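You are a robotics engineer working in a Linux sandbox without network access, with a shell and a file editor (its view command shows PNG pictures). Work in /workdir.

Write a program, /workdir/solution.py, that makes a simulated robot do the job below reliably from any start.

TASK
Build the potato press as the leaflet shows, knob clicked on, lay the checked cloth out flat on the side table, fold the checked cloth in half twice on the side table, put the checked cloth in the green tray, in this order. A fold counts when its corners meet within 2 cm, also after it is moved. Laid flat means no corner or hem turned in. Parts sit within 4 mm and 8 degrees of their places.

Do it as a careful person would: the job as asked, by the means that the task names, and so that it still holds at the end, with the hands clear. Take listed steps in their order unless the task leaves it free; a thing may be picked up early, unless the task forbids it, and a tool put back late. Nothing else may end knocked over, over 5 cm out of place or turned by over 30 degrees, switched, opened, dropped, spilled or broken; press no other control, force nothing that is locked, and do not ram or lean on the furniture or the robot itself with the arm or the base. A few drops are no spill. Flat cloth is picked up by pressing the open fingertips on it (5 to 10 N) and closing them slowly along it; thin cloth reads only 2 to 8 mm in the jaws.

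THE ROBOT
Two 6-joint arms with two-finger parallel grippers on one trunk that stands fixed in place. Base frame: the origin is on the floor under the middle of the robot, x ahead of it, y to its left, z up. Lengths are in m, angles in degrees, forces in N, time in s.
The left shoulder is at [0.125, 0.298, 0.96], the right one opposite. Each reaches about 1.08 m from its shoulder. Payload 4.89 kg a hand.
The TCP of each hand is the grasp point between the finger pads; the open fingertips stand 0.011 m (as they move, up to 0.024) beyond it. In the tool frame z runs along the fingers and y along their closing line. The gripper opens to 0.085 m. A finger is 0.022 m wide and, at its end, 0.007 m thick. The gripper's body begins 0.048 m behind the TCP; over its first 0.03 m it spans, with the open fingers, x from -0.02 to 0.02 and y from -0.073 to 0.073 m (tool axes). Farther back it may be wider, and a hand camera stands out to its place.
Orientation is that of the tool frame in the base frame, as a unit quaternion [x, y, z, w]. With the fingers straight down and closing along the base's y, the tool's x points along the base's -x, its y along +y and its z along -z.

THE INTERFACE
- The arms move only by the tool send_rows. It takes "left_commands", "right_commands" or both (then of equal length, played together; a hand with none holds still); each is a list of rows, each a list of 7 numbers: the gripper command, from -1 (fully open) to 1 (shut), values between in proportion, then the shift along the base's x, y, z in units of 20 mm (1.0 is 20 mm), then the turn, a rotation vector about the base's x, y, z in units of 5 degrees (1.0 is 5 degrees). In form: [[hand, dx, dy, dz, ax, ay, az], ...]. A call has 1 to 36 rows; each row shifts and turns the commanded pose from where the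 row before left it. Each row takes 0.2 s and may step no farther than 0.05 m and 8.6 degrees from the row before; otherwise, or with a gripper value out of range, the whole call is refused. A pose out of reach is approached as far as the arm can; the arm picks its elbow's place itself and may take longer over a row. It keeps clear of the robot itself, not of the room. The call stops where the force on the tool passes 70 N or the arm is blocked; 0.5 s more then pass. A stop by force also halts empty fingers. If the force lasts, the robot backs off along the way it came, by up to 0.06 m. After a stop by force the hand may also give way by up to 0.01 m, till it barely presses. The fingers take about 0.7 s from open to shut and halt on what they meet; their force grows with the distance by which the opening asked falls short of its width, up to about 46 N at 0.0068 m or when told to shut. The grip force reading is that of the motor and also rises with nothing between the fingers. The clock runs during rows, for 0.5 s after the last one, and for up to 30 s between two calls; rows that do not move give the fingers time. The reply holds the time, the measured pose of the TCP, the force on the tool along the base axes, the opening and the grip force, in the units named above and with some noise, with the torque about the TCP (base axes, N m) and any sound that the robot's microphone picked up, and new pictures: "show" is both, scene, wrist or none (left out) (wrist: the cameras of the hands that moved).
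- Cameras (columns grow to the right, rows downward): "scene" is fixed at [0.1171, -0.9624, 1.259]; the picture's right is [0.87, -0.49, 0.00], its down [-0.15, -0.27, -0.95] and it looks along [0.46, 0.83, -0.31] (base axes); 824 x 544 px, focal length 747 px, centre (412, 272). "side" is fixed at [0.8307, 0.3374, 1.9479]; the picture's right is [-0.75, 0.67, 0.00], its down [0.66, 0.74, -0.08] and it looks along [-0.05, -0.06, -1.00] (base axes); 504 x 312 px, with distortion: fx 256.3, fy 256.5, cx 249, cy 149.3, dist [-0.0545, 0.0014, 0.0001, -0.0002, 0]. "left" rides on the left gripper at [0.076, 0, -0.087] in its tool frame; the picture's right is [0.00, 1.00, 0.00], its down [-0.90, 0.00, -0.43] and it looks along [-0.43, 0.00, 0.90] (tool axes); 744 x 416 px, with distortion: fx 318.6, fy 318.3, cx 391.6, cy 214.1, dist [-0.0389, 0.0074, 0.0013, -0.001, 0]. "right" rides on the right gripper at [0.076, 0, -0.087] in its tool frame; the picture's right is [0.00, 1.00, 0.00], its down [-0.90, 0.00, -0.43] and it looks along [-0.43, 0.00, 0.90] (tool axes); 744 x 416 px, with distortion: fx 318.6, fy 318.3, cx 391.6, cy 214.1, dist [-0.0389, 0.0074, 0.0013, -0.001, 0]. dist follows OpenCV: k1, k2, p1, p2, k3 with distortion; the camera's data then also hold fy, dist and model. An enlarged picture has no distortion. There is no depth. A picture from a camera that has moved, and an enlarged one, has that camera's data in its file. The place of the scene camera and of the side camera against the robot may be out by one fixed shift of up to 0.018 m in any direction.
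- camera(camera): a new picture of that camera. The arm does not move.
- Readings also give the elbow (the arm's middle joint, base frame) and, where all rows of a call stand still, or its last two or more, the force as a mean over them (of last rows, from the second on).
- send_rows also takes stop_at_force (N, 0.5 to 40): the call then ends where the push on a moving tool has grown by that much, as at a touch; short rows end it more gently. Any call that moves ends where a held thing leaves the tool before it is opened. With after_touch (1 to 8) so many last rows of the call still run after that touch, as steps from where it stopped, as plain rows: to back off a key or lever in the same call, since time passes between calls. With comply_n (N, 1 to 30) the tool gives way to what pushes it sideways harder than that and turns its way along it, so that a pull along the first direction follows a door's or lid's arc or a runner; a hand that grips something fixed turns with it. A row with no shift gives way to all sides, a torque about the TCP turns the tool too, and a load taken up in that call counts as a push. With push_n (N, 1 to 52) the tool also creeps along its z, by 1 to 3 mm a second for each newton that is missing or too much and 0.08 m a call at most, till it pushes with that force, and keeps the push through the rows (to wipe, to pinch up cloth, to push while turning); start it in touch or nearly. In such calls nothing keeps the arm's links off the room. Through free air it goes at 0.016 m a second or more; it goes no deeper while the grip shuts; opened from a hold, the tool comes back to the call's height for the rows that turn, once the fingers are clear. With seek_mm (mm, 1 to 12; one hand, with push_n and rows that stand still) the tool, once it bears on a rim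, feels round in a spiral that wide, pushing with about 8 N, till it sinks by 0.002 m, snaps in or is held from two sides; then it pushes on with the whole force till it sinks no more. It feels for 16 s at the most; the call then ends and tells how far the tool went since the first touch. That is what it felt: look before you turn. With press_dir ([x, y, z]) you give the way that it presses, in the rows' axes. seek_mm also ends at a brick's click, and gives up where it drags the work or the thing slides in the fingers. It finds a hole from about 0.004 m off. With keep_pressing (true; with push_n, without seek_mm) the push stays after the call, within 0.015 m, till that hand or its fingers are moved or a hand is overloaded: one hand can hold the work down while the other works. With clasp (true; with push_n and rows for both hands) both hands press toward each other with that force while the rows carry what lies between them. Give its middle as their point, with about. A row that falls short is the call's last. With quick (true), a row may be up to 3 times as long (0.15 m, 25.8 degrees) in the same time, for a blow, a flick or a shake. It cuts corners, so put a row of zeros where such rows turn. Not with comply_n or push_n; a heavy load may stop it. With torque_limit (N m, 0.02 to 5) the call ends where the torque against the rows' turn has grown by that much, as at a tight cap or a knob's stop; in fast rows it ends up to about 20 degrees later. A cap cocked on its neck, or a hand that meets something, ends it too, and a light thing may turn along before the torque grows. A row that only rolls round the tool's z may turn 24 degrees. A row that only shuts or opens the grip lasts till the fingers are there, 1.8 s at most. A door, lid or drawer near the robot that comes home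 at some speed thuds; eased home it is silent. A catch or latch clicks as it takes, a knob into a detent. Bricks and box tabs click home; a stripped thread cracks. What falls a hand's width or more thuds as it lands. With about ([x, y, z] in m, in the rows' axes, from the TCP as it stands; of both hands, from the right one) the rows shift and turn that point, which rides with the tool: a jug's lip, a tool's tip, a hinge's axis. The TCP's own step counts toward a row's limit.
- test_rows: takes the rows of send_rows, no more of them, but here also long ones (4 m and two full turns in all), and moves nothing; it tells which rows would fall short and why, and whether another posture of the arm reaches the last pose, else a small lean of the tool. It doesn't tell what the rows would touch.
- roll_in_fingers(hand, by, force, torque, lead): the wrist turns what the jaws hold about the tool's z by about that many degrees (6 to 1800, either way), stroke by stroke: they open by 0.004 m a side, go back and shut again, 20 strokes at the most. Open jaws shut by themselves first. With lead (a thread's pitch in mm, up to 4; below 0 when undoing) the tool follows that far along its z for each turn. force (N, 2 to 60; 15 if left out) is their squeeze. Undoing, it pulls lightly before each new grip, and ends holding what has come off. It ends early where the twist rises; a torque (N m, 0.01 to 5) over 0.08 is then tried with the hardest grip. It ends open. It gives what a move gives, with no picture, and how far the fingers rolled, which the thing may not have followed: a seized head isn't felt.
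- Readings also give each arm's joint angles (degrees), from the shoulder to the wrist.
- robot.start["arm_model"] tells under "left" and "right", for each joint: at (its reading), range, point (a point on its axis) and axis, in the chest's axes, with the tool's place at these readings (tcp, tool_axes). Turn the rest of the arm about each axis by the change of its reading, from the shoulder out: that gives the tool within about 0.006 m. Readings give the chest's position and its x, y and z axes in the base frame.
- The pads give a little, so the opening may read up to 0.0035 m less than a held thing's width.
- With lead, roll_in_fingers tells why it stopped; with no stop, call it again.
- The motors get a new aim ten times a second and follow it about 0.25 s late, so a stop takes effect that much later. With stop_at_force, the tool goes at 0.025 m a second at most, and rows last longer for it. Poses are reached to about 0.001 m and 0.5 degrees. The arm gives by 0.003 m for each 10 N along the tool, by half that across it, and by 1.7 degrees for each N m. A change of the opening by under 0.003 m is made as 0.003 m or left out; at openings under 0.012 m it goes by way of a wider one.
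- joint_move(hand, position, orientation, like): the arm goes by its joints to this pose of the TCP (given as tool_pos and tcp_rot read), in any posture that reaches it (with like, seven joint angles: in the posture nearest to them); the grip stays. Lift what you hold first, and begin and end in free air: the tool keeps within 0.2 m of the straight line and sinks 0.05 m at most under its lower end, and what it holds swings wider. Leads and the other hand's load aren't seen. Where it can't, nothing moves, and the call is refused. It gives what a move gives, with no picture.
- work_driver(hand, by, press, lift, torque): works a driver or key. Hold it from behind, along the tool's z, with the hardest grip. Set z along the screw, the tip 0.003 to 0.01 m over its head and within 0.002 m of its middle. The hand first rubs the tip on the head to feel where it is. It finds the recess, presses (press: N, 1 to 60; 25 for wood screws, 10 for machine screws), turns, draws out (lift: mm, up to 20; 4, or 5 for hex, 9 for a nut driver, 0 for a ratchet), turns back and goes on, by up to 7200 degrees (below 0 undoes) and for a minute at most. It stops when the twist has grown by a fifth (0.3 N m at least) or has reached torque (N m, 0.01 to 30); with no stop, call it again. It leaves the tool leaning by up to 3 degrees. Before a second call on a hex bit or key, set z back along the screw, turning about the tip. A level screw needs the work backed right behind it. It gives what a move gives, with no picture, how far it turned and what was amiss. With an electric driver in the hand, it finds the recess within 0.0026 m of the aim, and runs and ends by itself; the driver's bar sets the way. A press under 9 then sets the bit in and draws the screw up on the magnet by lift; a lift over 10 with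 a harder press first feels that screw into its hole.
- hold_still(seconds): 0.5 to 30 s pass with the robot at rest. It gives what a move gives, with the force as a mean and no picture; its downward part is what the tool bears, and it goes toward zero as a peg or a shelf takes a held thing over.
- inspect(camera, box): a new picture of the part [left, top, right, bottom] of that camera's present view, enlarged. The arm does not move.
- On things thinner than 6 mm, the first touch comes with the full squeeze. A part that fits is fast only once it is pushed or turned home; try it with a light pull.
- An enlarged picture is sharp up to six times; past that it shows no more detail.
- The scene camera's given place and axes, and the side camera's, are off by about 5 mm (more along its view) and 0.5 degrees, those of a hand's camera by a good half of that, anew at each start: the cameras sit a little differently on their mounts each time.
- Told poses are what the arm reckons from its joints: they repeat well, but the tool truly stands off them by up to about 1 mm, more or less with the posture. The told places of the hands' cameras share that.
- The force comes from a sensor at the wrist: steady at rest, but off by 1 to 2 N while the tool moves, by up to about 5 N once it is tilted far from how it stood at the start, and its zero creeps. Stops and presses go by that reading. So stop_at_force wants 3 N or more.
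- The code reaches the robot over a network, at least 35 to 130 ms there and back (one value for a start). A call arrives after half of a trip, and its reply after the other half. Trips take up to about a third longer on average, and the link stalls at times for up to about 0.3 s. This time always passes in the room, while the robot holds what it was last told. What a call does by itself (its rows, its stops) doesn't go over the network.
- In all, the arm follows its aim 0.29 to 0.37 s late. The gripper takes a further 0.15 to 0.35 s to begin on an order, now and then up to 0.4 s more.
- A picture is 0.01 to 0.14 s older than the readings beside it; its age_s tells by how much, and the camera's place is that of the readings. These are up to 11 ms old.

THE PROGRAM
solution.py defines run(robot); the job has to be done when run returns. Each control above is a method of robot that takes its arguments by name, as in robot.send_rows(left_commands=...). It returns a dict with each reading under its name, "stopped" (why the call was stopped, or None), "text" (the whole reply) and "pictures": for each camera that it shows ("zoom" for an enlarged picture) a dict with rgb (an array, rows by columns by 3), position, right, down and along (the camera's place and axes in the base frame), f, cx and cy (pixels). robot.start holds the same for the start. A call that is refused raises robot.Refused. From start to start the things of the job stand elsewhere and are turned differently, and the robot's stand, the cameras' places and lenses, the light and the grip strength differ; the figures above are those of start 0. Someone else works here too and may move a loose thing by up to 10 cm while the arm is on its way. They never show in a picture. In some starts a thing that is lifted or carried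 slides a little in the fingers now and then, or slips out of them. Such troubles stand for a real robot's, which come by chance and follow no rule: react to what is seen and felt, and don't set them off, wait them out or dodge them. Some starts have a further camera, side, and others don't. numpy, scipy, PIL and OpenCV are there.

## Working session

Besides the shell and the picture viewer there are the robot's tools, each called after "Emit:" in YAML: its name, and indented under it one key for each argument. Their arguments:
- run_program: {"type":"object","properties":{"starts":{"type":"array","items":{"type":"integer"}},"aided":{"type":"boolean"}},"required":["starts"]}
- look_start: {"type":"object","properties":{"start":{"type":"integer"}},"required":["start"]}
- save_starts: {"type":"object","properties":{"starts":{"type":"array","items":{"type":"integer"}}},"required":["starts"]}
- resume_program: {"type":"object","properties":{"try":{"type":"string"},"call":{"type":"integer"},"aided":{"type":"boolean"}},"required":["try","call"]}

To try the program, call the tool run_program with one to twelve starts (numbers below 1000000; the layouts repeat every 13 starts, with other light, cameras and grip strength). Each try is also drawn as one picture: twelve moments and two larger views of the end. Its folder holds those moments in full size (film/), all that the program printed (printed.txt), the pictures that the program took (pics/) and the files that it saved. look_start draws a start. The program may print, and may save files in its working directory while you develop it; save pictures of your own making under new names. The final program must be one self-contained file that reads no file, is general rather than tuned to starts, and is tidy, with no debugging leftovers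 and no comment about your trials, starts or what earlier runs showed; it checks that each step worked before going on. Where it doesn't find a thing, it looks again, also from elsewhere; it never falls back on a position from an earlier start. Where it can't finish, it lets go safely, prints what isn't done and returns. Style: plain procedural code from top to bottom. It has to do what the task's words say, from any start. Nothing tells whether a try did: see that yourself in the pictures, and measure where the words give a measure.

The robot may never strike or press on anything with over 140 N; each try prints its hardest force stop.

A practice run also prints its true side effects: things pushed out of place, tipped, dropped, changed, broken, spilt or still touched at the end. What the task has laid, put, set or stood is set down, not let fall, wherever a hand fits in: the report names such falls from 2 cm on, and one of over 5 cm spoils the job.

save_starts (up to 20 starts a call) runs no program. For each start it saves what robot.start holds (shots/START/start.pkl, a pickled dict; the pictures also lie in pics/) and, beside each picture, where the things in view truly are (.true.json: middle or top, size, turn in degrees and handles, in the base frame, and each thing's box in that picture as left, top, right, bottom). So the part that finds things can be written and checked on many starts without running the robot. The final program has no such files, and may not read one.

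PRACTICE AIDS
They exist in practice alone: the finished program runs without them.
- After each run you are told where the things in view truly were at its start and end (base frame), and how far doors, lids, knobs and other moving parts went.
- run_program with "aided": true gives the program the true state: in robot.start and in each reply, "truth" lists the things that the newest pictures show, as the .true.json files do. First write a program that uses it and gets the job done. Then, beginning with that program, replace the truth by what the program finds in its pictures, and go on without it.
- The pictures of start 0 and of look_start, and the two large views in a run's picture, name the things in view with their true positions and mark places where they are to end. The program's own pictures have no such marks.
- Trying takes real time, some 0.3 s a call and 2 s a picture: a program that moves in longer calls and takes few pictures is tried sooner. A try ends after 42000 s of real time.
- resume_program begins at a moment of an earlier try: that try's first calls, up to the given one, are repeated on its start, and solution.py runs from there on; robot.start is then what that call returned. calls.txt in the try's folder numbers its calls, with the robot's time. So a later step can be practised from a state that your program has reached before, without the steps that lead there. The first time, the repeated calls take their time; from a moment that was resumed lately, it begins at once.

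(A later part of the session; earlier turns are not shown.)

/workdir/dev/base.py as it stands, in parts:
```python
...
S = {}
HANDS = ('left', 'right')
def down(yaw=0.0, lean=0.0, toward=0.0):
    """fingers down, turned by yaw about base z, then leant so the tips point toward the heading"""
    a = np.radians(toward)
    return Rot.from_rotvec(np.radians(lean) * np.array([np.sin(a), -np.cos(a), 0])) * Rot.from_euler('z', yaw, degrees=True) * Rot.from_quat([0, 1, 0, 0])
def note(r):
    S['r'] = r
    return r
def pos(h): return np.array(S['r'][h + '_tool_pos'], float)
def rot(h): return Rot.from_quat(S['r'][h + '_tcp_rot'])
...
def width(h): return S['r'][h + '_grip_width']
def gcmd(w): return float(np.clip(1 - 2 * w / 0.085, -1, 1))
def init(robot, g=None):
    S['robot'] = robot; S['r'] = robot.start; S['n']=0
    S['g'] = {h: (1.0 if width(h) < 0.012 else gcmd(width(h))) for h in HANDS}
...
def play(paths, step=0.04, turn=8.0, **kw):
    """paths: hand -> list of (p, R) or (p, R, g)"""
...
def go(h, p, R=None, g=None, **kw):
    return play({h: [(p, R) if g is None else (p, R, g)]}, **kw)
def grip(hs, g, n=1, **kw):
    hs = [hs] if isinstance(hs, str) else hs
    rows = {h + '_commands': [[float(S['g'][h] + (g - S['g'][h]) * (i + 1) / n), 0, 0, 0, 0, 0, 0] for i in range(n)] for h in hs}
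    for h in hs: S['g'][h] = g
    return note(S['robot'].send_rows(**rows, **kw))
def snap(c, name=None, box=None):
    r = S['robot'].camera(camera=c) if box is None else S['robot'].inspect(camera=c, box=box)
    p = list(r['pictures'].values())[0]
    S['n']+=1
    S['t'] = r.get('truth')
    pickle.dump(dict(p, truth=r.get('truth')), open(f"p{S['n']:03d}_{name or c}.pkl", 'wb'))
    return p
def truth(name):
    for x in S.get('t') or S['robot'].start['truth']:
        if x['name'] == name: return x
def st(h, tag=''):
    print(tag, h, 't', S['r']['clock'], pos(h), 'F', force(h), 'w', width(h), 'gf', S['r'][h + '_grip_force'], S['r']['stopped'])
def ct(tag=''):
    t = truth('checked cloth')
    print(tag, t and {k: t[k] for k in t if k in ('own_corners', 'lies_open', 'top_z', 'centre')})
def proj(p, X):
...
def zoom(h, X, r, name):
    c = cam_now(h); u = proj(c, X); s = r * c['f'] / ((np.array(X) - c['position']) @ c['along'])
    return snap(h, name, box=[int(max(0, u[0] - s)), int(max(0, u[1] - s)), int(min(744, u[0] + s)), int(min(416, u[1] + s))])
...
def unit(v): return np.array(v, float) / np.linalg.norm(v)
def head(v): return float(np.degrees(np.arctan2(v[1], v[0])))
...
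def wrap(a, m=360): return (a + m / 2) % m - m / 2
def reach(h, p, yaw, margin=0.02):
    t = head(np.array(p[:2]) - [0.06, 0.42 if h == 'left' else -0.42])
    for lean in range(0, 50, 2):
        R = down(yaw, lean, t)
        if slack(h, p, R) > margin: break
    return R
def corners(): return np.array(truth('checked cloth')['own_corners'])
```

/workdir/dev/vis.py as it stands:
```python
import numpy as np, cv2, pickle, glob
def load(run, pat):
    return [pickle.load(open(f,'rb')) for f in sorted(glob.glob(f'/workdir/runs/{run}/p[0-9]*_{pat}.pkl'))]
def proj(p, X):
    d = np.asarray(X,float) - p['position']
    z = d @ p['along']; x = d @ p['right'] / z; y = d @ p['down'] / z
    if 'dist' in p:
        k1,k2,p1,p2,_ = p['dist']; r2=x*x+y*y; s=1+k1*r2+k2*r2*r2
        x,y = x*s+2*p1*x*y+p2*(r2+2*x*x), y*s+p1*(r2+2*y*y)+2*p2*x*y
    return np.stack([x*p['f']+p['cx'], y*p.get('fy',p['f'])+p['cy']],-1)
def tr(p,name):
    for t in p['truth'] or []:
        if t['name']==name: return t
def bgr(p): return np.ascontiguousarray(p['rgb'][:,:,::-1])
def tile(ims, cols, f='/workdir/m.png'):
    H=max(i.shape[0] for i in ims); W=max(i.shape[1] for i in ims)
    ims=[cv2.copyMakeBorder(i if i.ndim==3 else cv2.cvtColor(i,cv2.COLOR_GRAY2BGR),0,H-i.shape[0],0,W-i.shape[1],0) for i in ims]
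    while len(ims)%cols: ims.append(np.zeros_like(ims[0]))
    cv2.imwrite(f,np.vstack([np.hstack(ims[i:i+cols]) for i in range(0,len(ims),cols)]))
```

View /workdir/m.png

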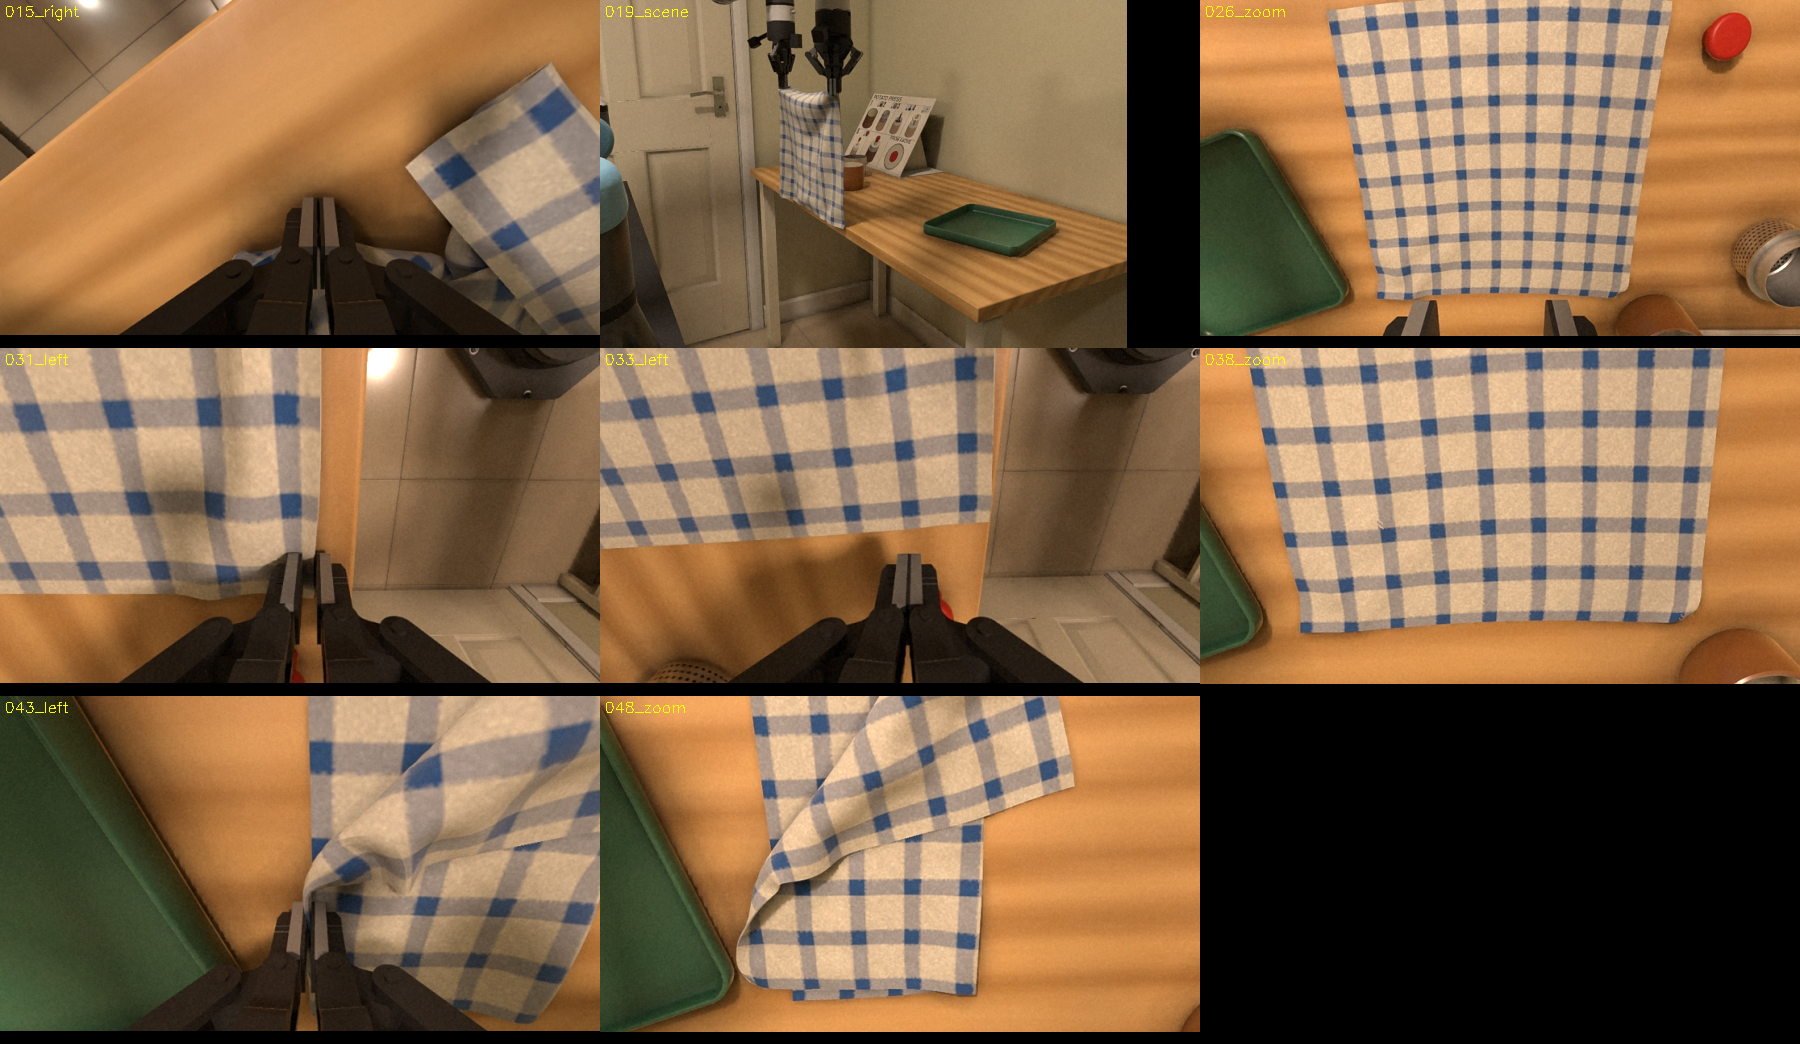

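```bash
cd /workdir && cat >> dev/base.py <<'EOF'
import os, builtins
def print(*a):
    with open('log.txt', 'a') as f: builtins.print(*a, file=f)
def startno(): return int(os.getcwd().split('start')[-1].split('_')[0]) if 'start' in os.getcwd() else 0
Z = 0.74
def pinch(spots, w=0.035, push=7, per=0.005):
    """spots: hand -> (xy, yaw)"""
    Rs = {h: reach(h, [*p, Z+0.025], yaw, 0.008) for h, (p, yaw) in spots.items()}
    tcp = {h: np.array([*p, Z]) - 0.024 * Rs[h].apply([0,0,1]) for h, (p, yaw) in spots.items()}
    play({h: [(tcp[h] + [0,0,0.08], reach(h, tcp[h] + [0,0,0.08], spots[h][1]), gcmd(w)), (tcp[h] + [0,0,0.03], Rs[h]), (tcp[h] + [0,0,0.012], Rs[h]), (tcp[h] + [0,0,0.003], Rs[h])] for h in spots}, step=0.05)
    gs = [gcmd(w)] * 2 + [gcmd(x) for x in np.arange(w - per, 0.0115, -per)] + [1.0] * 3
    t = S['r']['clock']
    note(S['robot'].send_rows(**{h + '_commands': [[float(g), 0,0,0,0,0,0] for g in gs] for h in spots}, push_n=push, press_dir=[0,0,-1]))
    for h in spots:
        S['g'][h] = 1.0; st(h, 'pinch %.1fs' % (S['r']['clock'] - t))
def look(name, X, r, z=1.1):
    go('left', [X[0] - 0.04, X[1], z], reach('left', [X[0] - 0.04, X[1], z], 0), step=0.05)
    zoom('left', [*X, Z], r, name); ct(name)
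def lay_two(relL, relR, yc, xe):
    yl = wrap(-135 - relL); yr = wrap(135 - relR)
    print('yaws', yl, yr)
    a, b = pos('left') + [-0.05, 0.02, 0.2], pos('right') + [-0.05, -0.05, 0.2]
    play({'left': [(pos('left') + [0,0,0.04], None), (a, reach('left', a, yl)), ([0.62, yc + 0.11, 1.12], down(yl)), ([0.52, yc + 0.11, 1.1], down(yl))],
          'right': [(pos('right') + [0,0,0.04], None), (b, reach('right', b, yr)), ([0.62, yc - 0.11, 1.12], reach('right', [0.62, yc - 0.11, 1.12], yr)), ([0.52, yc - 0.11, 1.1], down(yr))]}, step=0.05)
    st('left', 'two'); st('right', 'two')
    play({h: [(pos(h) + [0, s * 0.06, 0], None)] for h, s in (('left', 1), ('right', -1))}, step=0.005, stop_at_force=3)
    print('span', pos('left')[1] - pos('right')[1])
    snap('scene', 'two'); ct('two')
    half = min(0.16, (pos('left')[1] - pos('right')[1]) / 2 - 0.005)
    paths = {}
    for h, s, yaw in (('left', 1, yl), ('right', -1, yr)):
        y = yc + s * half
        R = reach(h, [xe, y, 0.78], yaw)
        tip = lambda x, z: np.array([x, y, z]) - 0.024 * R.apply([0,0,1])
        paths[h] = [([0.55, y, 0.88], None), ([0.65, y, 0.80], None), (tip(xe-0.02, Z+0.015), R), (tip(xe, Z+0.005), R)]
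    play(paths, step=0.04)
    grip(HANDS, gcmd(0.05), 2)
    play({h: [(pos(h) + [0,0,0.02], None), (pos(h) + [-0.02,0,0.06], None), ([0.76, yc, 1.1] if h == 'left' else [0.55, -0.28, 1.0], down(0))] for h in HANDS}, step=0.05)
EOF
cat > dev/e5.py <<'EOF'
VAR = [('diag', 0.035, -0.008), ('diag', 0.035, 0.010), ('diag', 0.050, -0.008), ('diag', 0.050, 0.008), ('diag', 0.060, -0.015), ('diag', 0.065, 0.005), ('cross', 0.05, 0.018), ('cross', 0.045, 0.030), ('diag', 0.042, 0.002)]
def run(robot):
    init(robot)
    L = startno(); print('start', L, os.getcwd())
    idx = [0,1,3,8,13,14,16,21,26,27,29,34].index(L)
    c = corners(); m = np.array(truth('checked cloth')['centre']); ct('init')
    tr = truth('cloth tray'); a = np.radians(tr['yaw'] % 90); ty = tr['top'][1] + 0.115 * (np.cos(a) + np.sin(a)) - 0.008
    yc = ty + 0.012 + 0.165
    d = unit((m - c[3])[:2]); yl = wrap(head(d) + 90, 180); relL = head(d) - yl
    p = c[3,:2] + 0.025 * d
    play({'left': [([p[0]-0.05, p[1], 0.95], down(yl), gcmd(0.045))], 'right': [([0.6,0.0,1.0], down(20))]}, step=0.05)
    pinch({'left': (p, yl)}, 0.045)
    go('left', pos('left') + [0,0.0,0.02])
    d = unit((m - c[0])[:2] * [1, 0.5]); yr = 0.5 * (head(d) + 35); relR = 0
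    pinch({'right': (c[0,:2] + 0.018 * d, yr)}, 0.04)
    snap('right', 'pinched'); ct('pinched')
    lay_two(relL, 60, yc, 0.95)
    zoom('left', [0.79, yc, Z], 0.21, 'flat'); ct('flat')
    if truth('checked cloth')['lies_open'] < 0.9:
        c = corners(); m = c.mean(0); o = np.argsort(c[:,0]); near = sorted(o[:2], key=lambda i: -c[i,1])
        if np.linalg.norm(c[near[0]] - c[near[1]]) < 0.18: return
        spots = {h: (c[i,:2] + 0.025 * unit((m - c[i])[:2]), y) for h, i, y in zip(HANDS, near, (45, -45))}
        pinch(spots, 0.045)
        lay_two(-90, 90, yc, 0.95)
        zoom('left', [0.79, yc, Z], 0.21, 'flat'); ct('flat')
        if truth('checked cloth')['lies_open'] < 0.9: return
    c = corners(); m = c.mean(0)
    print('sides', np.linalg.norm(c - np.roll(c, 1, 0), axis=1))
    order = sorted(range(4), key=lambda i: wrap(head(c[i] - m) + 170) % 360)
    for j, i in enumerate(order):
        kind, w, o = VAR[(idx * 4 + j) % len(VAR)]
        c = corners(); d = unit((m - c[i])[:2])
        off = o + w / 2 if kind == 'diag' else o
        p = c[i,:2] + off * d
        yaw = wrap(head(d) + (90 if kind == 'diag' else 0), 180)
        pinch({'left': (p, yaw)}, w)
        w0 = width('left'); R = rot('left')
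        path = [(np.array([*(p + d * 0.14 * (1 - np.cos(t)) / 2), Z + 0.008 + 0.04 * np.sin(t)]) - 0.024 * R.apply([0,0,1]), R) for t in np.linspace(0, np.pi, 7)[1:]]
        play({'left': path}, step=0.04)
        w1 = width('left'); snap('left', 'held'); held = corners()[i]; hand = (pos('left') + 0.024 * R.apply([0,0,1]))[:2]
        grip('left', gcmd(0.04), 1)
        q = pos('left') + [-0.0, 0, 0.12]
        play({'left': [(pos('left') + [0,0,0.02], None), (q, None)]}, step=0.05)
        snap('left', 'ear'); e = corners()[i]
        print('TRIAL', kind, w, o, 'corner', j, 'lean %.0f' % np.degrees(np.arccos(-R.apply([0,0,1])[2])), 'w', w0, w1, 'held %.3f z %.3f' % ((held[:2] - hand) @ d, held[2]), 'after %.3f side %.3f z %.3f' % ((e[:2] - hand) @ d, (e[:2] - hand) @ [-d[1], d[0]], e[2]), 'moved %.3f' % np.linalg.norm(e - c[i]))
    look('end', (0.79, yc), 0.21)
EOF
cat dev/base.py dev/e5.py > solution.py
```

```text
(no output)
```

Emit:
run_program:
  starts: [0,1,3,8,13,14,16,21,26,27,29,34]
  aided: true

```text
start 0: the program ran to its end; ended at 69 s after 23 calls; force stops 0; side effects: none; picture: runs/006_start0/film.png
truly, at the start (base frame, m): press beaker middle [0.871, 0.436, 0.777], turned 27.0 degrees; press sieve middle [0.883, 0.665, 0.775], turned -50.0 degrees; press plunger middle [0.741, 0.639, 0.789], turned 76.0 degrees; guide lid middle [0.746, 0.454, 0.751], turned -90.0 degrees; press knob middle [0.671, 0.362, 0.755], turned -75.0 degrees; checked cloth middle [0.858, 0.165, 0.759], its own corners [[0.773, 0.204, 0.749], [0.833, 0.106, 0.741], [0.955, 0.112, 0.741], [0.897, 0.312, 0.741]], 28% lying open; side table top [0.895, 0.2, 0.74], turned -90.0 degrees; cloth tray top [0.909, -0.182, 0.744], turned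 -58.0 degrees
truly, at the end (base frame, m): press beaker middle [0.871, 0.436, 0.777], turned 27.0 degrees; press sieve middle [0.883, 0.665, 0.775], turned -50.0 degrees; press plunger middle [0.741, 0.639, 0.789], turned 76.0 degrees; guide lid middle [0.746, 0.454, 0.751], turned -90.0 degrees; press knob middle [0.671, 0.362, 0.755], turned -75.0 degrees; checked cloth middle [0.84, 0.017, 0.75], its own corners [[0.926, -0.067, 0.741], [0.969, -0.021, 0.749], [0.693, -0.05, 0.741], [0.848, 0.197, 0.754]], 48% lying open; side table top [0.895, 0.2, 0.74], turned -90.0 degrees; cloth tray top [0.92, -0.199, 0.744], turned -64.0 degrees

start 1: the program ran to its end; ended at 64 s after 23 calls; force stops 0; side effects: none; picture: runs/006_start1/film.png
truly, at the start (base frame, m): press beaker middle [0.867, 0.509, 0.777], turned 35.0 degrees; press sieve middle [0.884, 0.685, 0.775], turned -173.0 degrees; press plunger middle [0.764, 0.662, 0.789], turned 48.0 degrees; guide lid middle [0.738, 0.516, 0.751], turned -85.0 degrees; press knob middle [0.851, 0.386, 0.755], turned 57.0 degrees; checked cloth middle [0.905, 0.208, 0.76], its own corners [[0.807, 0.223, 0.75], [0.872, 0.165, 0.741], [0.994, 0.139, 0.741], [0.984, 0.364, 0.747]], 32% lying open; cloth tray top [0.868, -0.178, 0.744], turned -65.0 degrees; green tray middle [0.868, -0.178, 0.752], turned -65.0 degrees
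truly, at the end (base frame, m): press beaker middle [0.867, 0.509, 0.777], turned 35.0 degrees; press sieve middle [0.884, 0.685, 0.775], turned -173.0 degrees; press plunger middle [0.764, 0.662, 0.789], turned 48.0 degrees; guide lid middle [0.738, 0.516, 0.751], turned -85.0 degrees; press knob middle [0.851, 0.386, 0.755], turned 57.0 degrees; checked cloth middle [0.758, 0.012, 0.747], its own corners [[0.689, 0.027, 0.742], [0.967, -0.018, 0.741], [0.668, 0.058, 0.745], [0.588, -0.088, 0.723]], 39% lying open; side table top [0.895, 0.2, 0.74], turned -90.0 degrees; cloth tray top [0.874, -0.182, 0.744], turned -68.0 degrees; green tray middle [0.874, -0.182, 0.752], turned -68.0 degrees

start 3: the program ran to its end; ended at 65 s after 23 calls; force stops 0; side effects: none; picture: runs/006_start3/film.png
truly, at the start (base frame, m): press beaker middle [0.817, 0.53, 0.777], turned 169.0 degrees; press sieve middle [0.876, 0.699, 0.775], turned 37.0 degrees; press plunger middle [0.726, 0.694, 0.789], turned 96.0 degrees; guide lid middle [0.646, 0.539, 0.751], turned -51.0 degrees; press knob middle [0.812, 0.414, 0.755], turned -63.0 degrees; checked cloth middle [0.887, 0.206, 0.762], its own corners [[0.796, 0.22, 0.749], [0.854, 0.148, 0.741], [0.96, 0.128, 0.741], [0.965, 0.355, 0.762]], 29% lying open; cloth tray top [0.848, -0.153, 0.744], turned -117.0 degrees; green tray middle [0.848, -0.153, 0.752], turned -117.0 degrees
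truly, at the end (base frame, m): press beaker middle [0.817, 0.53, 0.777], turned 169.0 degrees; press sieve middle [0.876, 0.699, 0.775], turned 37.0 degrees; press plunger middle [0.726, 0.694, 0.789], turned 96.0 degrees; guide lid middle [0.646, 0.539, 0.751], turned -51.0 degrees; press knob middle [0.812, 0.414, 0.755], turned -63.0 degrees; checked cloth middle [0.82, 0.168, 0.744], its own corners [[0.678, 0.102, 0.741], [0.971, 0.051, 0.75], [0.941, 0.308, 0.756], [0.663, 0.317, 0.745]], 69% lying open; side table top [0.895, 0.2, 0.74], turned -90.0 degrees; cloth tray top [0.848, -0.153, 0.744], turned -117.0 degrees; green tray middle [0.848, -0.153, 0.752], turned -117.0 degrees

start 8: the program ran to its end; ended at 62 s after 23 calls; force stops 0; side effects: none; picture: runs/006_start8/film.png
truly, at the start (base frame, m): press beaker middle [0.9, 0.45, 0.777], turned -45.0 degrees; press sieve middle [0.899, 0.63, 0.775], turned -164.0 degrees; press plunger middle [0.696, 0.642, 0.789], turned 173.0 degrees; guide lid middle [0.69, 0.422, 0.751], turned 70.0 degrees; press knob middle [0.789, 0.468, 0.755], turned 10.0 degrees; checked cloth middle [0.862, 0.168, 0.761], its own corners [[0.777, 0.213, 0.752], [0.827, 0.123, 0.741], [0.923, 0.07, 0.741], [0.964, 0.298, 0.741]], 30% lying open; side table top [0.895, 0.2, 0.74], turned -90.0 degrees; cloth tray top [0.858, -0.165, 0.744], turned -116.0 degrees; door lever middle [0.489, 0.972, 1.021], turned to -0.0 degrees (shut 0.0, open 40.0)
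truly, at the end (base frame, m): press beaker middle [0.9, 0.45, 0.777], turned -45.0 degrees; press sieve middle [0.899, 0.63, 0.775], turned -164.0 degrees; press plunger middle [0.696, 0.642, 0.789], turned 173.0 degrees; guide lid middle [0.69, 0.422, 0.751], turned 70.0 degrees; press knob middle [0.789, 0.468, 0.755], turned 10.0 degrees; checked cloth middle [0.756, 0.026, 0.741], its own corners [[0.791, 0.23, 0.745], [0.965, -0.014, 0.741], [0.731, -0.183, 0.741], [0.576, 0.063, 0.676]], 81% lying open; side table top [0.895, 0.2, 0.74], turned -90.0 degrees; cloth tray top [0.884, -0.184, 0.744], turned -126.0 degrees; green tray middle [0.884, -0.184, 0.752], turned -126.0 degrees
truly, parts that move: door lever turns from 0 (shut) to 40 (open) degrees: -0 at the start, -0 to -0 on the way, -0 at the end

start 13: the program ran to its end; ended at 41 s after 14 calls; force stops 0; side effects: none; picture: runs/006_start13/film.png
truly, at the start (base frame, m): press beaker middle [0.871, 0.436, 0.777], turned 27.0 degrees; press sieve middle [0.883, 0.665, 0.775], turned -50.0 degrees; press plunger middle [0.741, 0.639, 0.789], turned 76.0 degrees; guide lid middle [0.746, 0.454, 0.751], turned -90.0 degrees; press knob middle [0.671, 0.362, 0.755], turned -75.0 degrees; checked cloth middle [0.858, 0.165, 0.759], its own corners [[0.773, 0.204, 0.749], [0.833, 0.106, 0.741], [0.955, 0.112, 0.741], [0.897, 0.312, 0.741]], 28% lying open; cloth tray top [0.909, -0.182, 0.744], turned -58.0 degrees
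truly, at the end (base frame, m): press beaker middle [0.871, 0.436, 0.777], turned 27.0 degrees; press sieve middle [0.883, 0.665, 0.775], turned -50.0 degrees; press plunger middle [0.741, 0.639, 0.789], turned 76.0 degrees; guide lid middle [0.746, 0.454, 0.751], turned -90.0 degrees; press knob middle [0.671, 0.362, 0.755], turned -75.0 degrees; checked cloth middle [0.738, 0.015, 0.744], its own corners [[0.939, -0.025, 0.751], [0.637, 0.075, 0.741], [0.554, -0.054, 0.69], [0.705, -0.081, 0.743]], 40% lying open; side table top [0.895, 0.2, 0.74], turned -90.0 degrees; cloth tray top [0.909, -0.182, 0.744], turned -58.0 degrees; green tray middle [0.909, -0.182, 0.752], turned -58.0 degrees

start 14: the program ran to its end; ended at 67 s after 23 calls; force stops 0; side effects: none; picture: runs/006_start14/film.png
truly, at the start (base frame, m): press beaker middle [0.868, 0.509, 0.777], turned 35.0 degrees; press sieve middle [0.884, 0.684, 0.775], turned -173.0 degrees; press plunger middle [0.764, 0.662, 0.789], turned 48.0 degrees; guide lid middle [0.738, 0.516, 0.751], turned -85.0 degrees; press knob middle [0.851, 0.386, 0.755], turned 57.0 degrees; checked cloth middle [0.905, 0.207, 0.76], its own corners [[0.807, 0.223, 0.75], [0.872, 0.164, 0.741], [0.994, 0.139, 0.741], [0.984, 0.364, 0.747]], 32% lying open; side table top [0.895, 0.2, 0.74], turned -90.0 degrees; cloth tray top [0.868, -0.178, 0.744], turned -65.0 degrees; door lever middle [0.489, 0.972, 1.021], turned to -0.0 degrees (shut 0.0, open 40.0)
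truly, at the end (base frame, m): press beaker middle [0.868, 0.509, 0.777], turned 35.0 degrees; press sieve middle [0.884, 0.684, 0.775], turned -173.0 degrees; press plunger middle [0.764, 0.662, 0.789], turned 48.0 degrees; guide lid middle [0.738, 0.516, 0.751], turned -85.0 degrees; press knob middle [0.851, 0.386, 0.755], turned 57.0 degrees; checked cloth middle [0.751, 0.011, 0.745], its own corners [[0.739, -0.114, 0.741], [0.965, -0.019, 0.741], [0.671, -0.129, 0.741], [0.573, 0.143, 0.741]], 50% lying open; side table top [0.895, 0.2, 0.74], turned -90.0 degrees; cloth tray top [0.872, -0.184, 0.744], turned -67.0 degrees; green tray middle [0.872, -0.184, 0.752], turned -67.0 degrees
truly, parts that move: door lever turns from 0 (shut) to 40 (open) degrees: -0 at the start, -0 to -0 on the way, -0 at the end

start 16: the program ran to its end; ended at 57 s after 23 calls; force stops 0; side effects: none; picture: runs/006_start16/film.png
truly, at the start (base frame, m): press beaker middle [0.817, 0.53, 0.777], turned 169.0 degrees; press sieve middle [0.876, 0.699, 0.775], turned 37.0 degrees; press plunger middle [0.726, 0.694, 0.789], turned 96.0 degrees; guide lid middle [0.646, 0.539, 0.751], turned -51.0 degrees; press knob middle [0.812, 0.414, 0.755], turned -63.0 degrees; checked cloth middle [0.887, 0.206, 0.762], its own corners [[0.796, 0.22, 0.749], [0.854, 0.148, 0.741], [0.96, 0.128, 0.741], [0.965, 0.355, 0.762]], 29% lying open; side table top [0.895, 0.2, 0.74], turned -90.0 degrees; cloth tray top [0.848, -0.153, 0.744], turned -117.0 degrees; door lever middle [0.489, 0.972, 1.021], turned to -0.0 degrees (shut 0.0, open 40.0)
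truly, at the end (base frame, m): press beaker middle [0.817, 0.53, 0.777], turned 169.0 degrees; press sieve middle [0.876, 0.699, 0.775], turned 37.0 degrees; press plunger middle [0.726, 0.694, 0.789], turned 96.0 degrees; guide lid middle [0.646, 0.539, 0.751], turned -51.0 degrees; press knob middle [0.812, 0.414, 0.755], turned -63.0 degrees; checked cloth middle [0.803, 0.067, 0.751], its own corners [[0.876, -0.023, 0.746], [0.946, 0.0, 0.741], [0.665, -0.001, 0.741], [0.718, 0.19, 0.741]], 34% lying open; side table top [0.895, 0.2, 0.74], turned -90.0 degrees; cloth tray top [0.85, -0.157, 0.744], turned -117.0 degrees; green tray middle [0.85, -0.157, 0.752], turned -117.0 degrees
truly, parts that move: door lever turns from 0 (shut) to 40 (open) degrees: -0 at the start, -0 to -0 on the way, -0 at the end

start 21: the program ran to its end; ended at 59 s after 23 calls; force stops 0; side effects: none; picture: runs/006_start21/film.png
truly, at the start (base frame, m): press beaker middle [0.9, 0.45, 0.777], turned -45.0 degrees; press sieve middle [0.899, 0.63, 0.775], turned -164.0 degrees; press plunger middle [0.696, 0.642, 0.789], turned 173.0 degrees; guide lid middle [0.69, 0.422, 0.751], turned 70.0 degrees; press knob middle [0.789, 0.468, 0.755], turned 10.0 degrees; checked cloth middle [0.862, 0.168, 0.761], its own corners [[0.777, 0.213, 0.752], [0.827, 0.123, 0.741], [0.923, 0.07, 0.741], [0.964, 0.298, 0.741]], 30% lying open; side table top [0.895, 0.2, 0.74], turned -90.0 degrees; cloth tray top [0.858, -0.165, 0.744], turned -116.0 degrees; green tray middle [0.858, -0.165, 0.752], turned -116.0 degrees
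truly, at the end (base frame, m): press beaker middle [0.9, 0.45, 0.777], turned -45.0 degrees; press sieve middle [0.899, 0.63, 0.775], turned -164.0 degrees; press plunger middle [0.696, 0.642, 0.789], turned 173.0 degrees; guide lid middle [0.69, 0.422, 0.751], turned 70.0 degrees; press knob middle [0.789, 0.468, 0.755], turned 10.0 degrees; checked cloth middle [0.831, 0.149, 0.746], its own corners [[0.688, -0.014, 0.741], [0.944, 0.017, 0.741], [0.94, 0.262, 0.741], [0.696, 0.314, 0.742]], 71% lying open; side table top [0.895, 0.2, 0.74], turned -90.0 degrees; cloth tray top [0.858, -0.165, 0.744], turned -116.0 degrees; green tray middle [0.858, -0.165, 0.752], turned -116.0 degrees

start 26: the program ran to its end; ended at 62 s after 23 calls; force stops 0; side effects: none; picture: runs/006_start26/film.png
truly, at the start (base frame, m): press beaker middle [0.871, 0.436, 0.777], turned 27.0 degrees; press sieve middle [0.883, 0.665, 0.775], turned -50.0 degrees; press plunger middle [0.741, 0.639, 0.789], turned 76.0 degrees; guide lid middle [0.746, 0.454, 0.751], turned -90.0 degrees; press knob middle [0.671, 0.362, 0.755], turned -75.0 degrees; checked cloth middle [0.858, 0.165, 0.759], its own corners [[0.773, 0.204, 0.749], [0.833, 0.106, 0.741], [0.955, 0.112, 0.741], [0.897, 0.312, 0.741]], 28% lying open; side table top [0.895, 0.2, 0.74], turned -90.0 degrees; cloth tray top [0.909, -0.182, 0.744], turned -58.0 degrees
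truly, at the end (base frame, m): press beaker middle [0.871, 0.436, 0.777], turned 27.0 degrees; press sieve middle [0.883, 0.665, 0.775], turned -50.0 degrees; press plunger middle [0.741, 0.639, 0.789], turned 76.0 degrees; guide lid middle [0.746, 0.454, 0.751], turned -90.0 degrees; press knob middle [0.671, 0.362, 0.755], turned -75.0 degrees; checked cloth middle [0.762, 0.012, 0.743], its own corners [[0.697, 0.064, 0.741], [0.982, -0.01, 0.741], [0.722, -0.186, 0.741], [0.565, 0.064, 0.707]], 73% lying open; side table top [0.895, 0.2, 0.74], turned -90.0 degrees; cloth tray top [0.919, -0.2, 0.744], turned -64.0 degrees

start 27: the program ran to its end; ended at 58 s after 23 calls; force stops 0; side effects: none; picture: runs/006_start27/film.png
truly, at the start (base frame, m): press beaker middle [0.868, 0.509, 0.777], turned 35.0 degrees; press sieve middle [0.884, 0.684, 0.775], turned -173.0 degrees; press plunger middle [0.764, 0.662, 0.789], turned 48.0 degrees; guide lid middle [0.738, 0.516, 0.751], turned -85.0 degrees; press knob middle [0.851, 0.386, 0.755], turned 57.0 degrees; checked cloth middle [0.905, 0.207, 0.76], its own corners [[0.807, 0.223, 0.75], [0.872, 0.164, 0.741], [0.994, 0.139, 0.741], [0.984, 0.364, 0.747]], 32% lying open; side table top [0.895, 0.2, 0.74], turned -90.0 degrees; cloth tray top [0.868, -0.178, 0.744], turned -65.0 degrees
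truly, at the end (base frame, m): press beaker middle [0.868, 0.509, 0.777], turned 35.0 degrees; press sieve middle [0.884, 0.684, 0.775], turned -173.0 degrees; press plunger middle [0.764, 0.662, 0.789], turned 48.0 degrees; guide lid middle [0.738, 0.516, 0.751], turned -85.0 degrees; press knob middle [0.851, 0.386, 0.755], turned 57.0 degrees; checked cloth middle [0.629, -0.01, 0.735], its own corners [[0.592, -0.145, 0.713], [0.827, -0.007, 0.747], [0.586, -0.082, 0.662], [0.64, 0.091, 0.753]], 28% lying open; side table top [0.895, 0.2, 0.74], turned -90.0 degrees; cloth tray top [0.872, -0.187, 0.744], turned -68.0 degrees; green tray middle [0.872, -0.187, 0.752], turned -68.0 degrees

start 29: the program ran to its end; ended at 77 s after 23 calls; force stops 0; side effects: none; picture: runs/006_start29/film.png
truly, at the start (base frame, m): press beaker middle [0.817, 0.53, 0.777], turned 169.0 degrees; press sieve middle [0.876, 0.699, 0.775], turned 37.0 degrees; press plunger middle [0.726, 0.694, 0.789], turned 96.0 degrees; guide lid middle [0.646, 0.539, 0.751], turned -51.0 degrees; press knob middle [0.812, 0.414, 0.755], turned -63.0 degrees; checked cloth middle [0.887, 0.206, 0.762], its own corners [[0.796, 0.22, 0.749], [0.854, 0.148, 0.741], [0.96, 0.128, 0.741], [0.965, 0.355, 0.762]], 29% lying open; side table top [0.895, 0.2, 0.74], turned -90.0 degrees; cloth tray top [0.848, -0.153, 0.744], turned -117.0 degrees; door lever middle [0.489, 0.972, 1.021], turned to -0.0 degrees (shut 0.0, open 40.0); green tray middle [0.848, -0.153, 0.752], turned -117.0 degrees
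truly, at the end (base frame, m): press beaker middle [0.817, 0.53, 0.777], turned 169.0 degrees; press sieve middle [0.876, 0.699, 0.775], turned 37.0 degrees; press plunger middle [0.726, 0.694, 0.789], turned 96.0 degrees; guide lid middle [0.646, 0.539, 0.751], turned -51.0 degrees; press knob middle [0.812, 0.414, 0.755], turned -63.0 degrees; checked cloth middle [0.831, 0.158, 0.745], its own corners [[0.721, -0.027, 0.741], [0.931, 0.036, 0.741], [0.949, 0.302, 0.741], [0.67, 0.298, 0.743]], 70% lying open; side table top [0.895, 0.2, 0.74], turned -90.0 degrees; cloth tray top [0.848, -0.153, 0.744], turned -117.0 degrees; green tray middle [0.848, -0.153, 0.752], turned -117.0 degrees
truly, parts that move: door lever turns from 0 (shut) to 40 (open) degrees: -0 at the start, -0 to -0 on the way, -0 at the end

start 34: the program ran to its end; ended at 63 s after 23 calls; force stops 0; side effects: none; picture: runs/006_start34/film.png
truly, at the start (base frame, m): press beaker middle [0.9, 0.45, 0.777], turned -45.0 degrees; press sieve middle [0.899, 0.63, 0.775], turned -164.0 degrees; press plunger middle [0.696, 0.642, 0.789], turned 173.0 degrees; guide lid middle [0.69, 0.422, 0.751], turned 70.0 degrees; press knob middle [0.789, 0.468, 0.755], turned 10.0 degrees; checked cloth middle [0.862, 0.168, 0.761], its own corners [[0.777, 0.213, 0.752], [0.827, 0.123, 0.741], [0.923, 0.07, 0.741], [0.964, 0.298, 0.741]], 30% lying open; side table top [0.895, 0.2, 0.74], turned -90.0 degrees; cloth tray top [0.858, -0.165, 0.744], turned -116.0 degrees; door lever middle [0.489, 0.972, 1.021], turned to -0.0 degrees (shut 0.0, open 40.0)
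truly, at the end (base frame, m): press beaker middle [0.9, 0.45, 0.777], turned -45.0 degrees; press sieve middle [0.899, 0.63, 0.775], turned -164.0 degrees; press plunger middle [0.696, 0.642, 0.789], turned 173.0 degrees; guide lid middle [0.69, 0.422, 0.751], turned 70.0 degrees; press knob middle [0.789, 0.468, 0.755], turned 10.0 degrees; checked cloth middle [0.831, 0.153, 0.745], its own corners [[0.686, -0.007, 0.741], [0.942, 0.016, 0.741], [0.948, 0.269, 0.746], [0.693, 0.321, 0.741]], 72% lying open; side table top [0.895, 0.2, 0.74], turned -90.0 degrees; cloth tray top [0.858, -0.165, 0.744], turned -116.0 degrees; green tray middle [0.858, -0.165, 0.752], turned -116.0 degrees
truly, parts that move: door lever turns from 0 (shut) to 40 (open) degrees: -0 at the start, -0 to -0 on the way, -0 at the end
```

```bash
cd /workdir; for s in 0 1 3 8 13 14 16 21 26 27 29 34; do echo "== $s" $(grep -E "^(pinch |two (left|right)|span|ODD|stopped)" runs/006_start$s/log.txt | sed -E 's/ t [0-9.]+ \[.*\] F \[.*\] w/ w/; s/ gf.*//; s/stopped stopped in row [0-9]+ \((left|right) hand\): the (.{12}).*/STOP \2/; s/(span .{5}).*/\1/' | cut -c1-90 | tr '\n' ';'); done; python3 - <<'EOF'
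exec(open('/workdir/dev/vis.py').read())
ims=[]
for s in (0,1,3,8,16,21,29,34):
    for p in load(f'006_start{s}','flat'):
        im=cv2.convertScaleAbs(bgr(p),alpha=1.3)
        for k,c in enumerate(tr(p,'checked cloth')['own_corners']):
            u=proj(p,c).astype(int); cv2.circle(im,tuple(u),6,(0,0,255),1); cv2.putText(im,str(k),tuple(u+6),0,0.5,(0,0,255),1)
        im=cv2.resize(im[:,60:660],None,fx=.7,fy=.7); cv2.putText(im,str(s),(5,20),0,0.7,(0,255,255),2)
        ims.append(im)
tile(ims,4)
EOF
```

```text
== 0 pinch 4.8s left w 0.002;pinch 7.8s right w 0.0032;two left w 0.002;two right w 0.0032;STOP force on the;span 0.256;pinch 10.5s left w 0.0;pinch 10.5s right w 0.0029;STOP held thing l;two left w 0.0;two right w 0.0029;span 0.420;
== 1 pinch 4.7s left w 0.0024;pinch 4.8s right w 0.0024;two left w 0.0024;two right w 0.0024;STOP force on the;span 0.244;pinch 5.2s left w 0.0;pinch 5.2s right w 0.0024;two left w 0.0;two right w 0.0024;span 0.340;
== 3 pinch 4.4s left w 0.0025;pinch 5.7s right w 0.0021;two left w 0.0025;two right w 0.0021;STOP force on the;span 0.247;pinch 5.6s left w 0.0021;pinch 5.6s right w 0.0025;two left w 0.0021;two right w 0.0021;STOP force on the;span 0.268;
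== 8 pinch 5.3s left w 0.0023;pinch 3.3s right w 0.0015;two left w 0.0023;two right w 0.0015;STOP force on the;span 0.227;pinch 6.5s left w 0.0;pinch 6.5s right w 0.0019;two left w 0.0;two right w 0.0019;span 0.343;
== 13 pinch 4.3s left w 0.0013;pinch 8.5s right w 0.002;two left w 0.0007;two right w 0.002;STOP held thing l;span 0.305;
== 14 pinch 5.1s left w 0.0023;pinch 9.7s right w 0.0023;two left w 0.0023;two right w 0.0023;STOP force on the;span 0.244;pinch 5.8s left w 0.0;pinch 5.8s right w 0.0023;two left w 0.0;two right w 0.0023;span 0.341;
== 16 pinch 4.3s left w 0.0024;pinch 4.1s right w 0.0024;two left w 0.0024;two right w 0.0019;STOP force on the;span 0.248;pinch 4.7s left w 0.0008;pinch 4.7s right w 0.0024;STOP held thing l;two left w 0.0;two right w 0.0024;span 0.376;
== 21 pinch 3.9s left w 0.0023;pinch 3.3s right w 0.0015;two left w 0.0023;two right w 0.0015;STOP force on the;span 0.243;pinch 6.2s left w 0.0015;pinch 6.2s right w 0.0019;two left w 0.0015;two right w 0.0019;STOP force on the;span 0.286;
== 26 pinch 4.1s left w 0.0024;pinch 4.5s right w 0.0016;two left w 0.0019;two right w 0.0011;STOP force on the;span 0.244;pinch 6.2s left w 0.0;pinch 6.2s right w 0.0024;two left w 0.0;two right w 0.0024;span 0.341;
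== 27 pinch 3.7s left w 0.0023;pinch 3.9s right w 0.0079;two left w 0.0023;two right w 0.0026;STOP force on the;span 0.244;pinch 4.3s left w 0.0;pinch 4.3s right w 0.0017;two left w 0.0;two right w 0.0;span 0.342;STOP held thing l;
== 29 pinch 4.5s left w 0.0022;pinch 14.2s right w 0.0019;two left w 0.0022;two right w 0.0019;STOP force on the;span 0.246;pinch 10.5s left w 0.0019;pinch 10.5s right w 0.0052;two left w 0.0019;two right w 0.0022;STOP force on the;span 0.247;
== 34 pinch 4.6s left w 0.0024;pinch 3.4s right w 0.0015;two left w 0.0024;two right w 0.0015;STOP force on the;span 0.244;pinch 4.9s left w 0.0015;pinch 4.9s right w 0.002;two left w 0.0015;two right w 0.002;STOP force on the;span 0.285;
```

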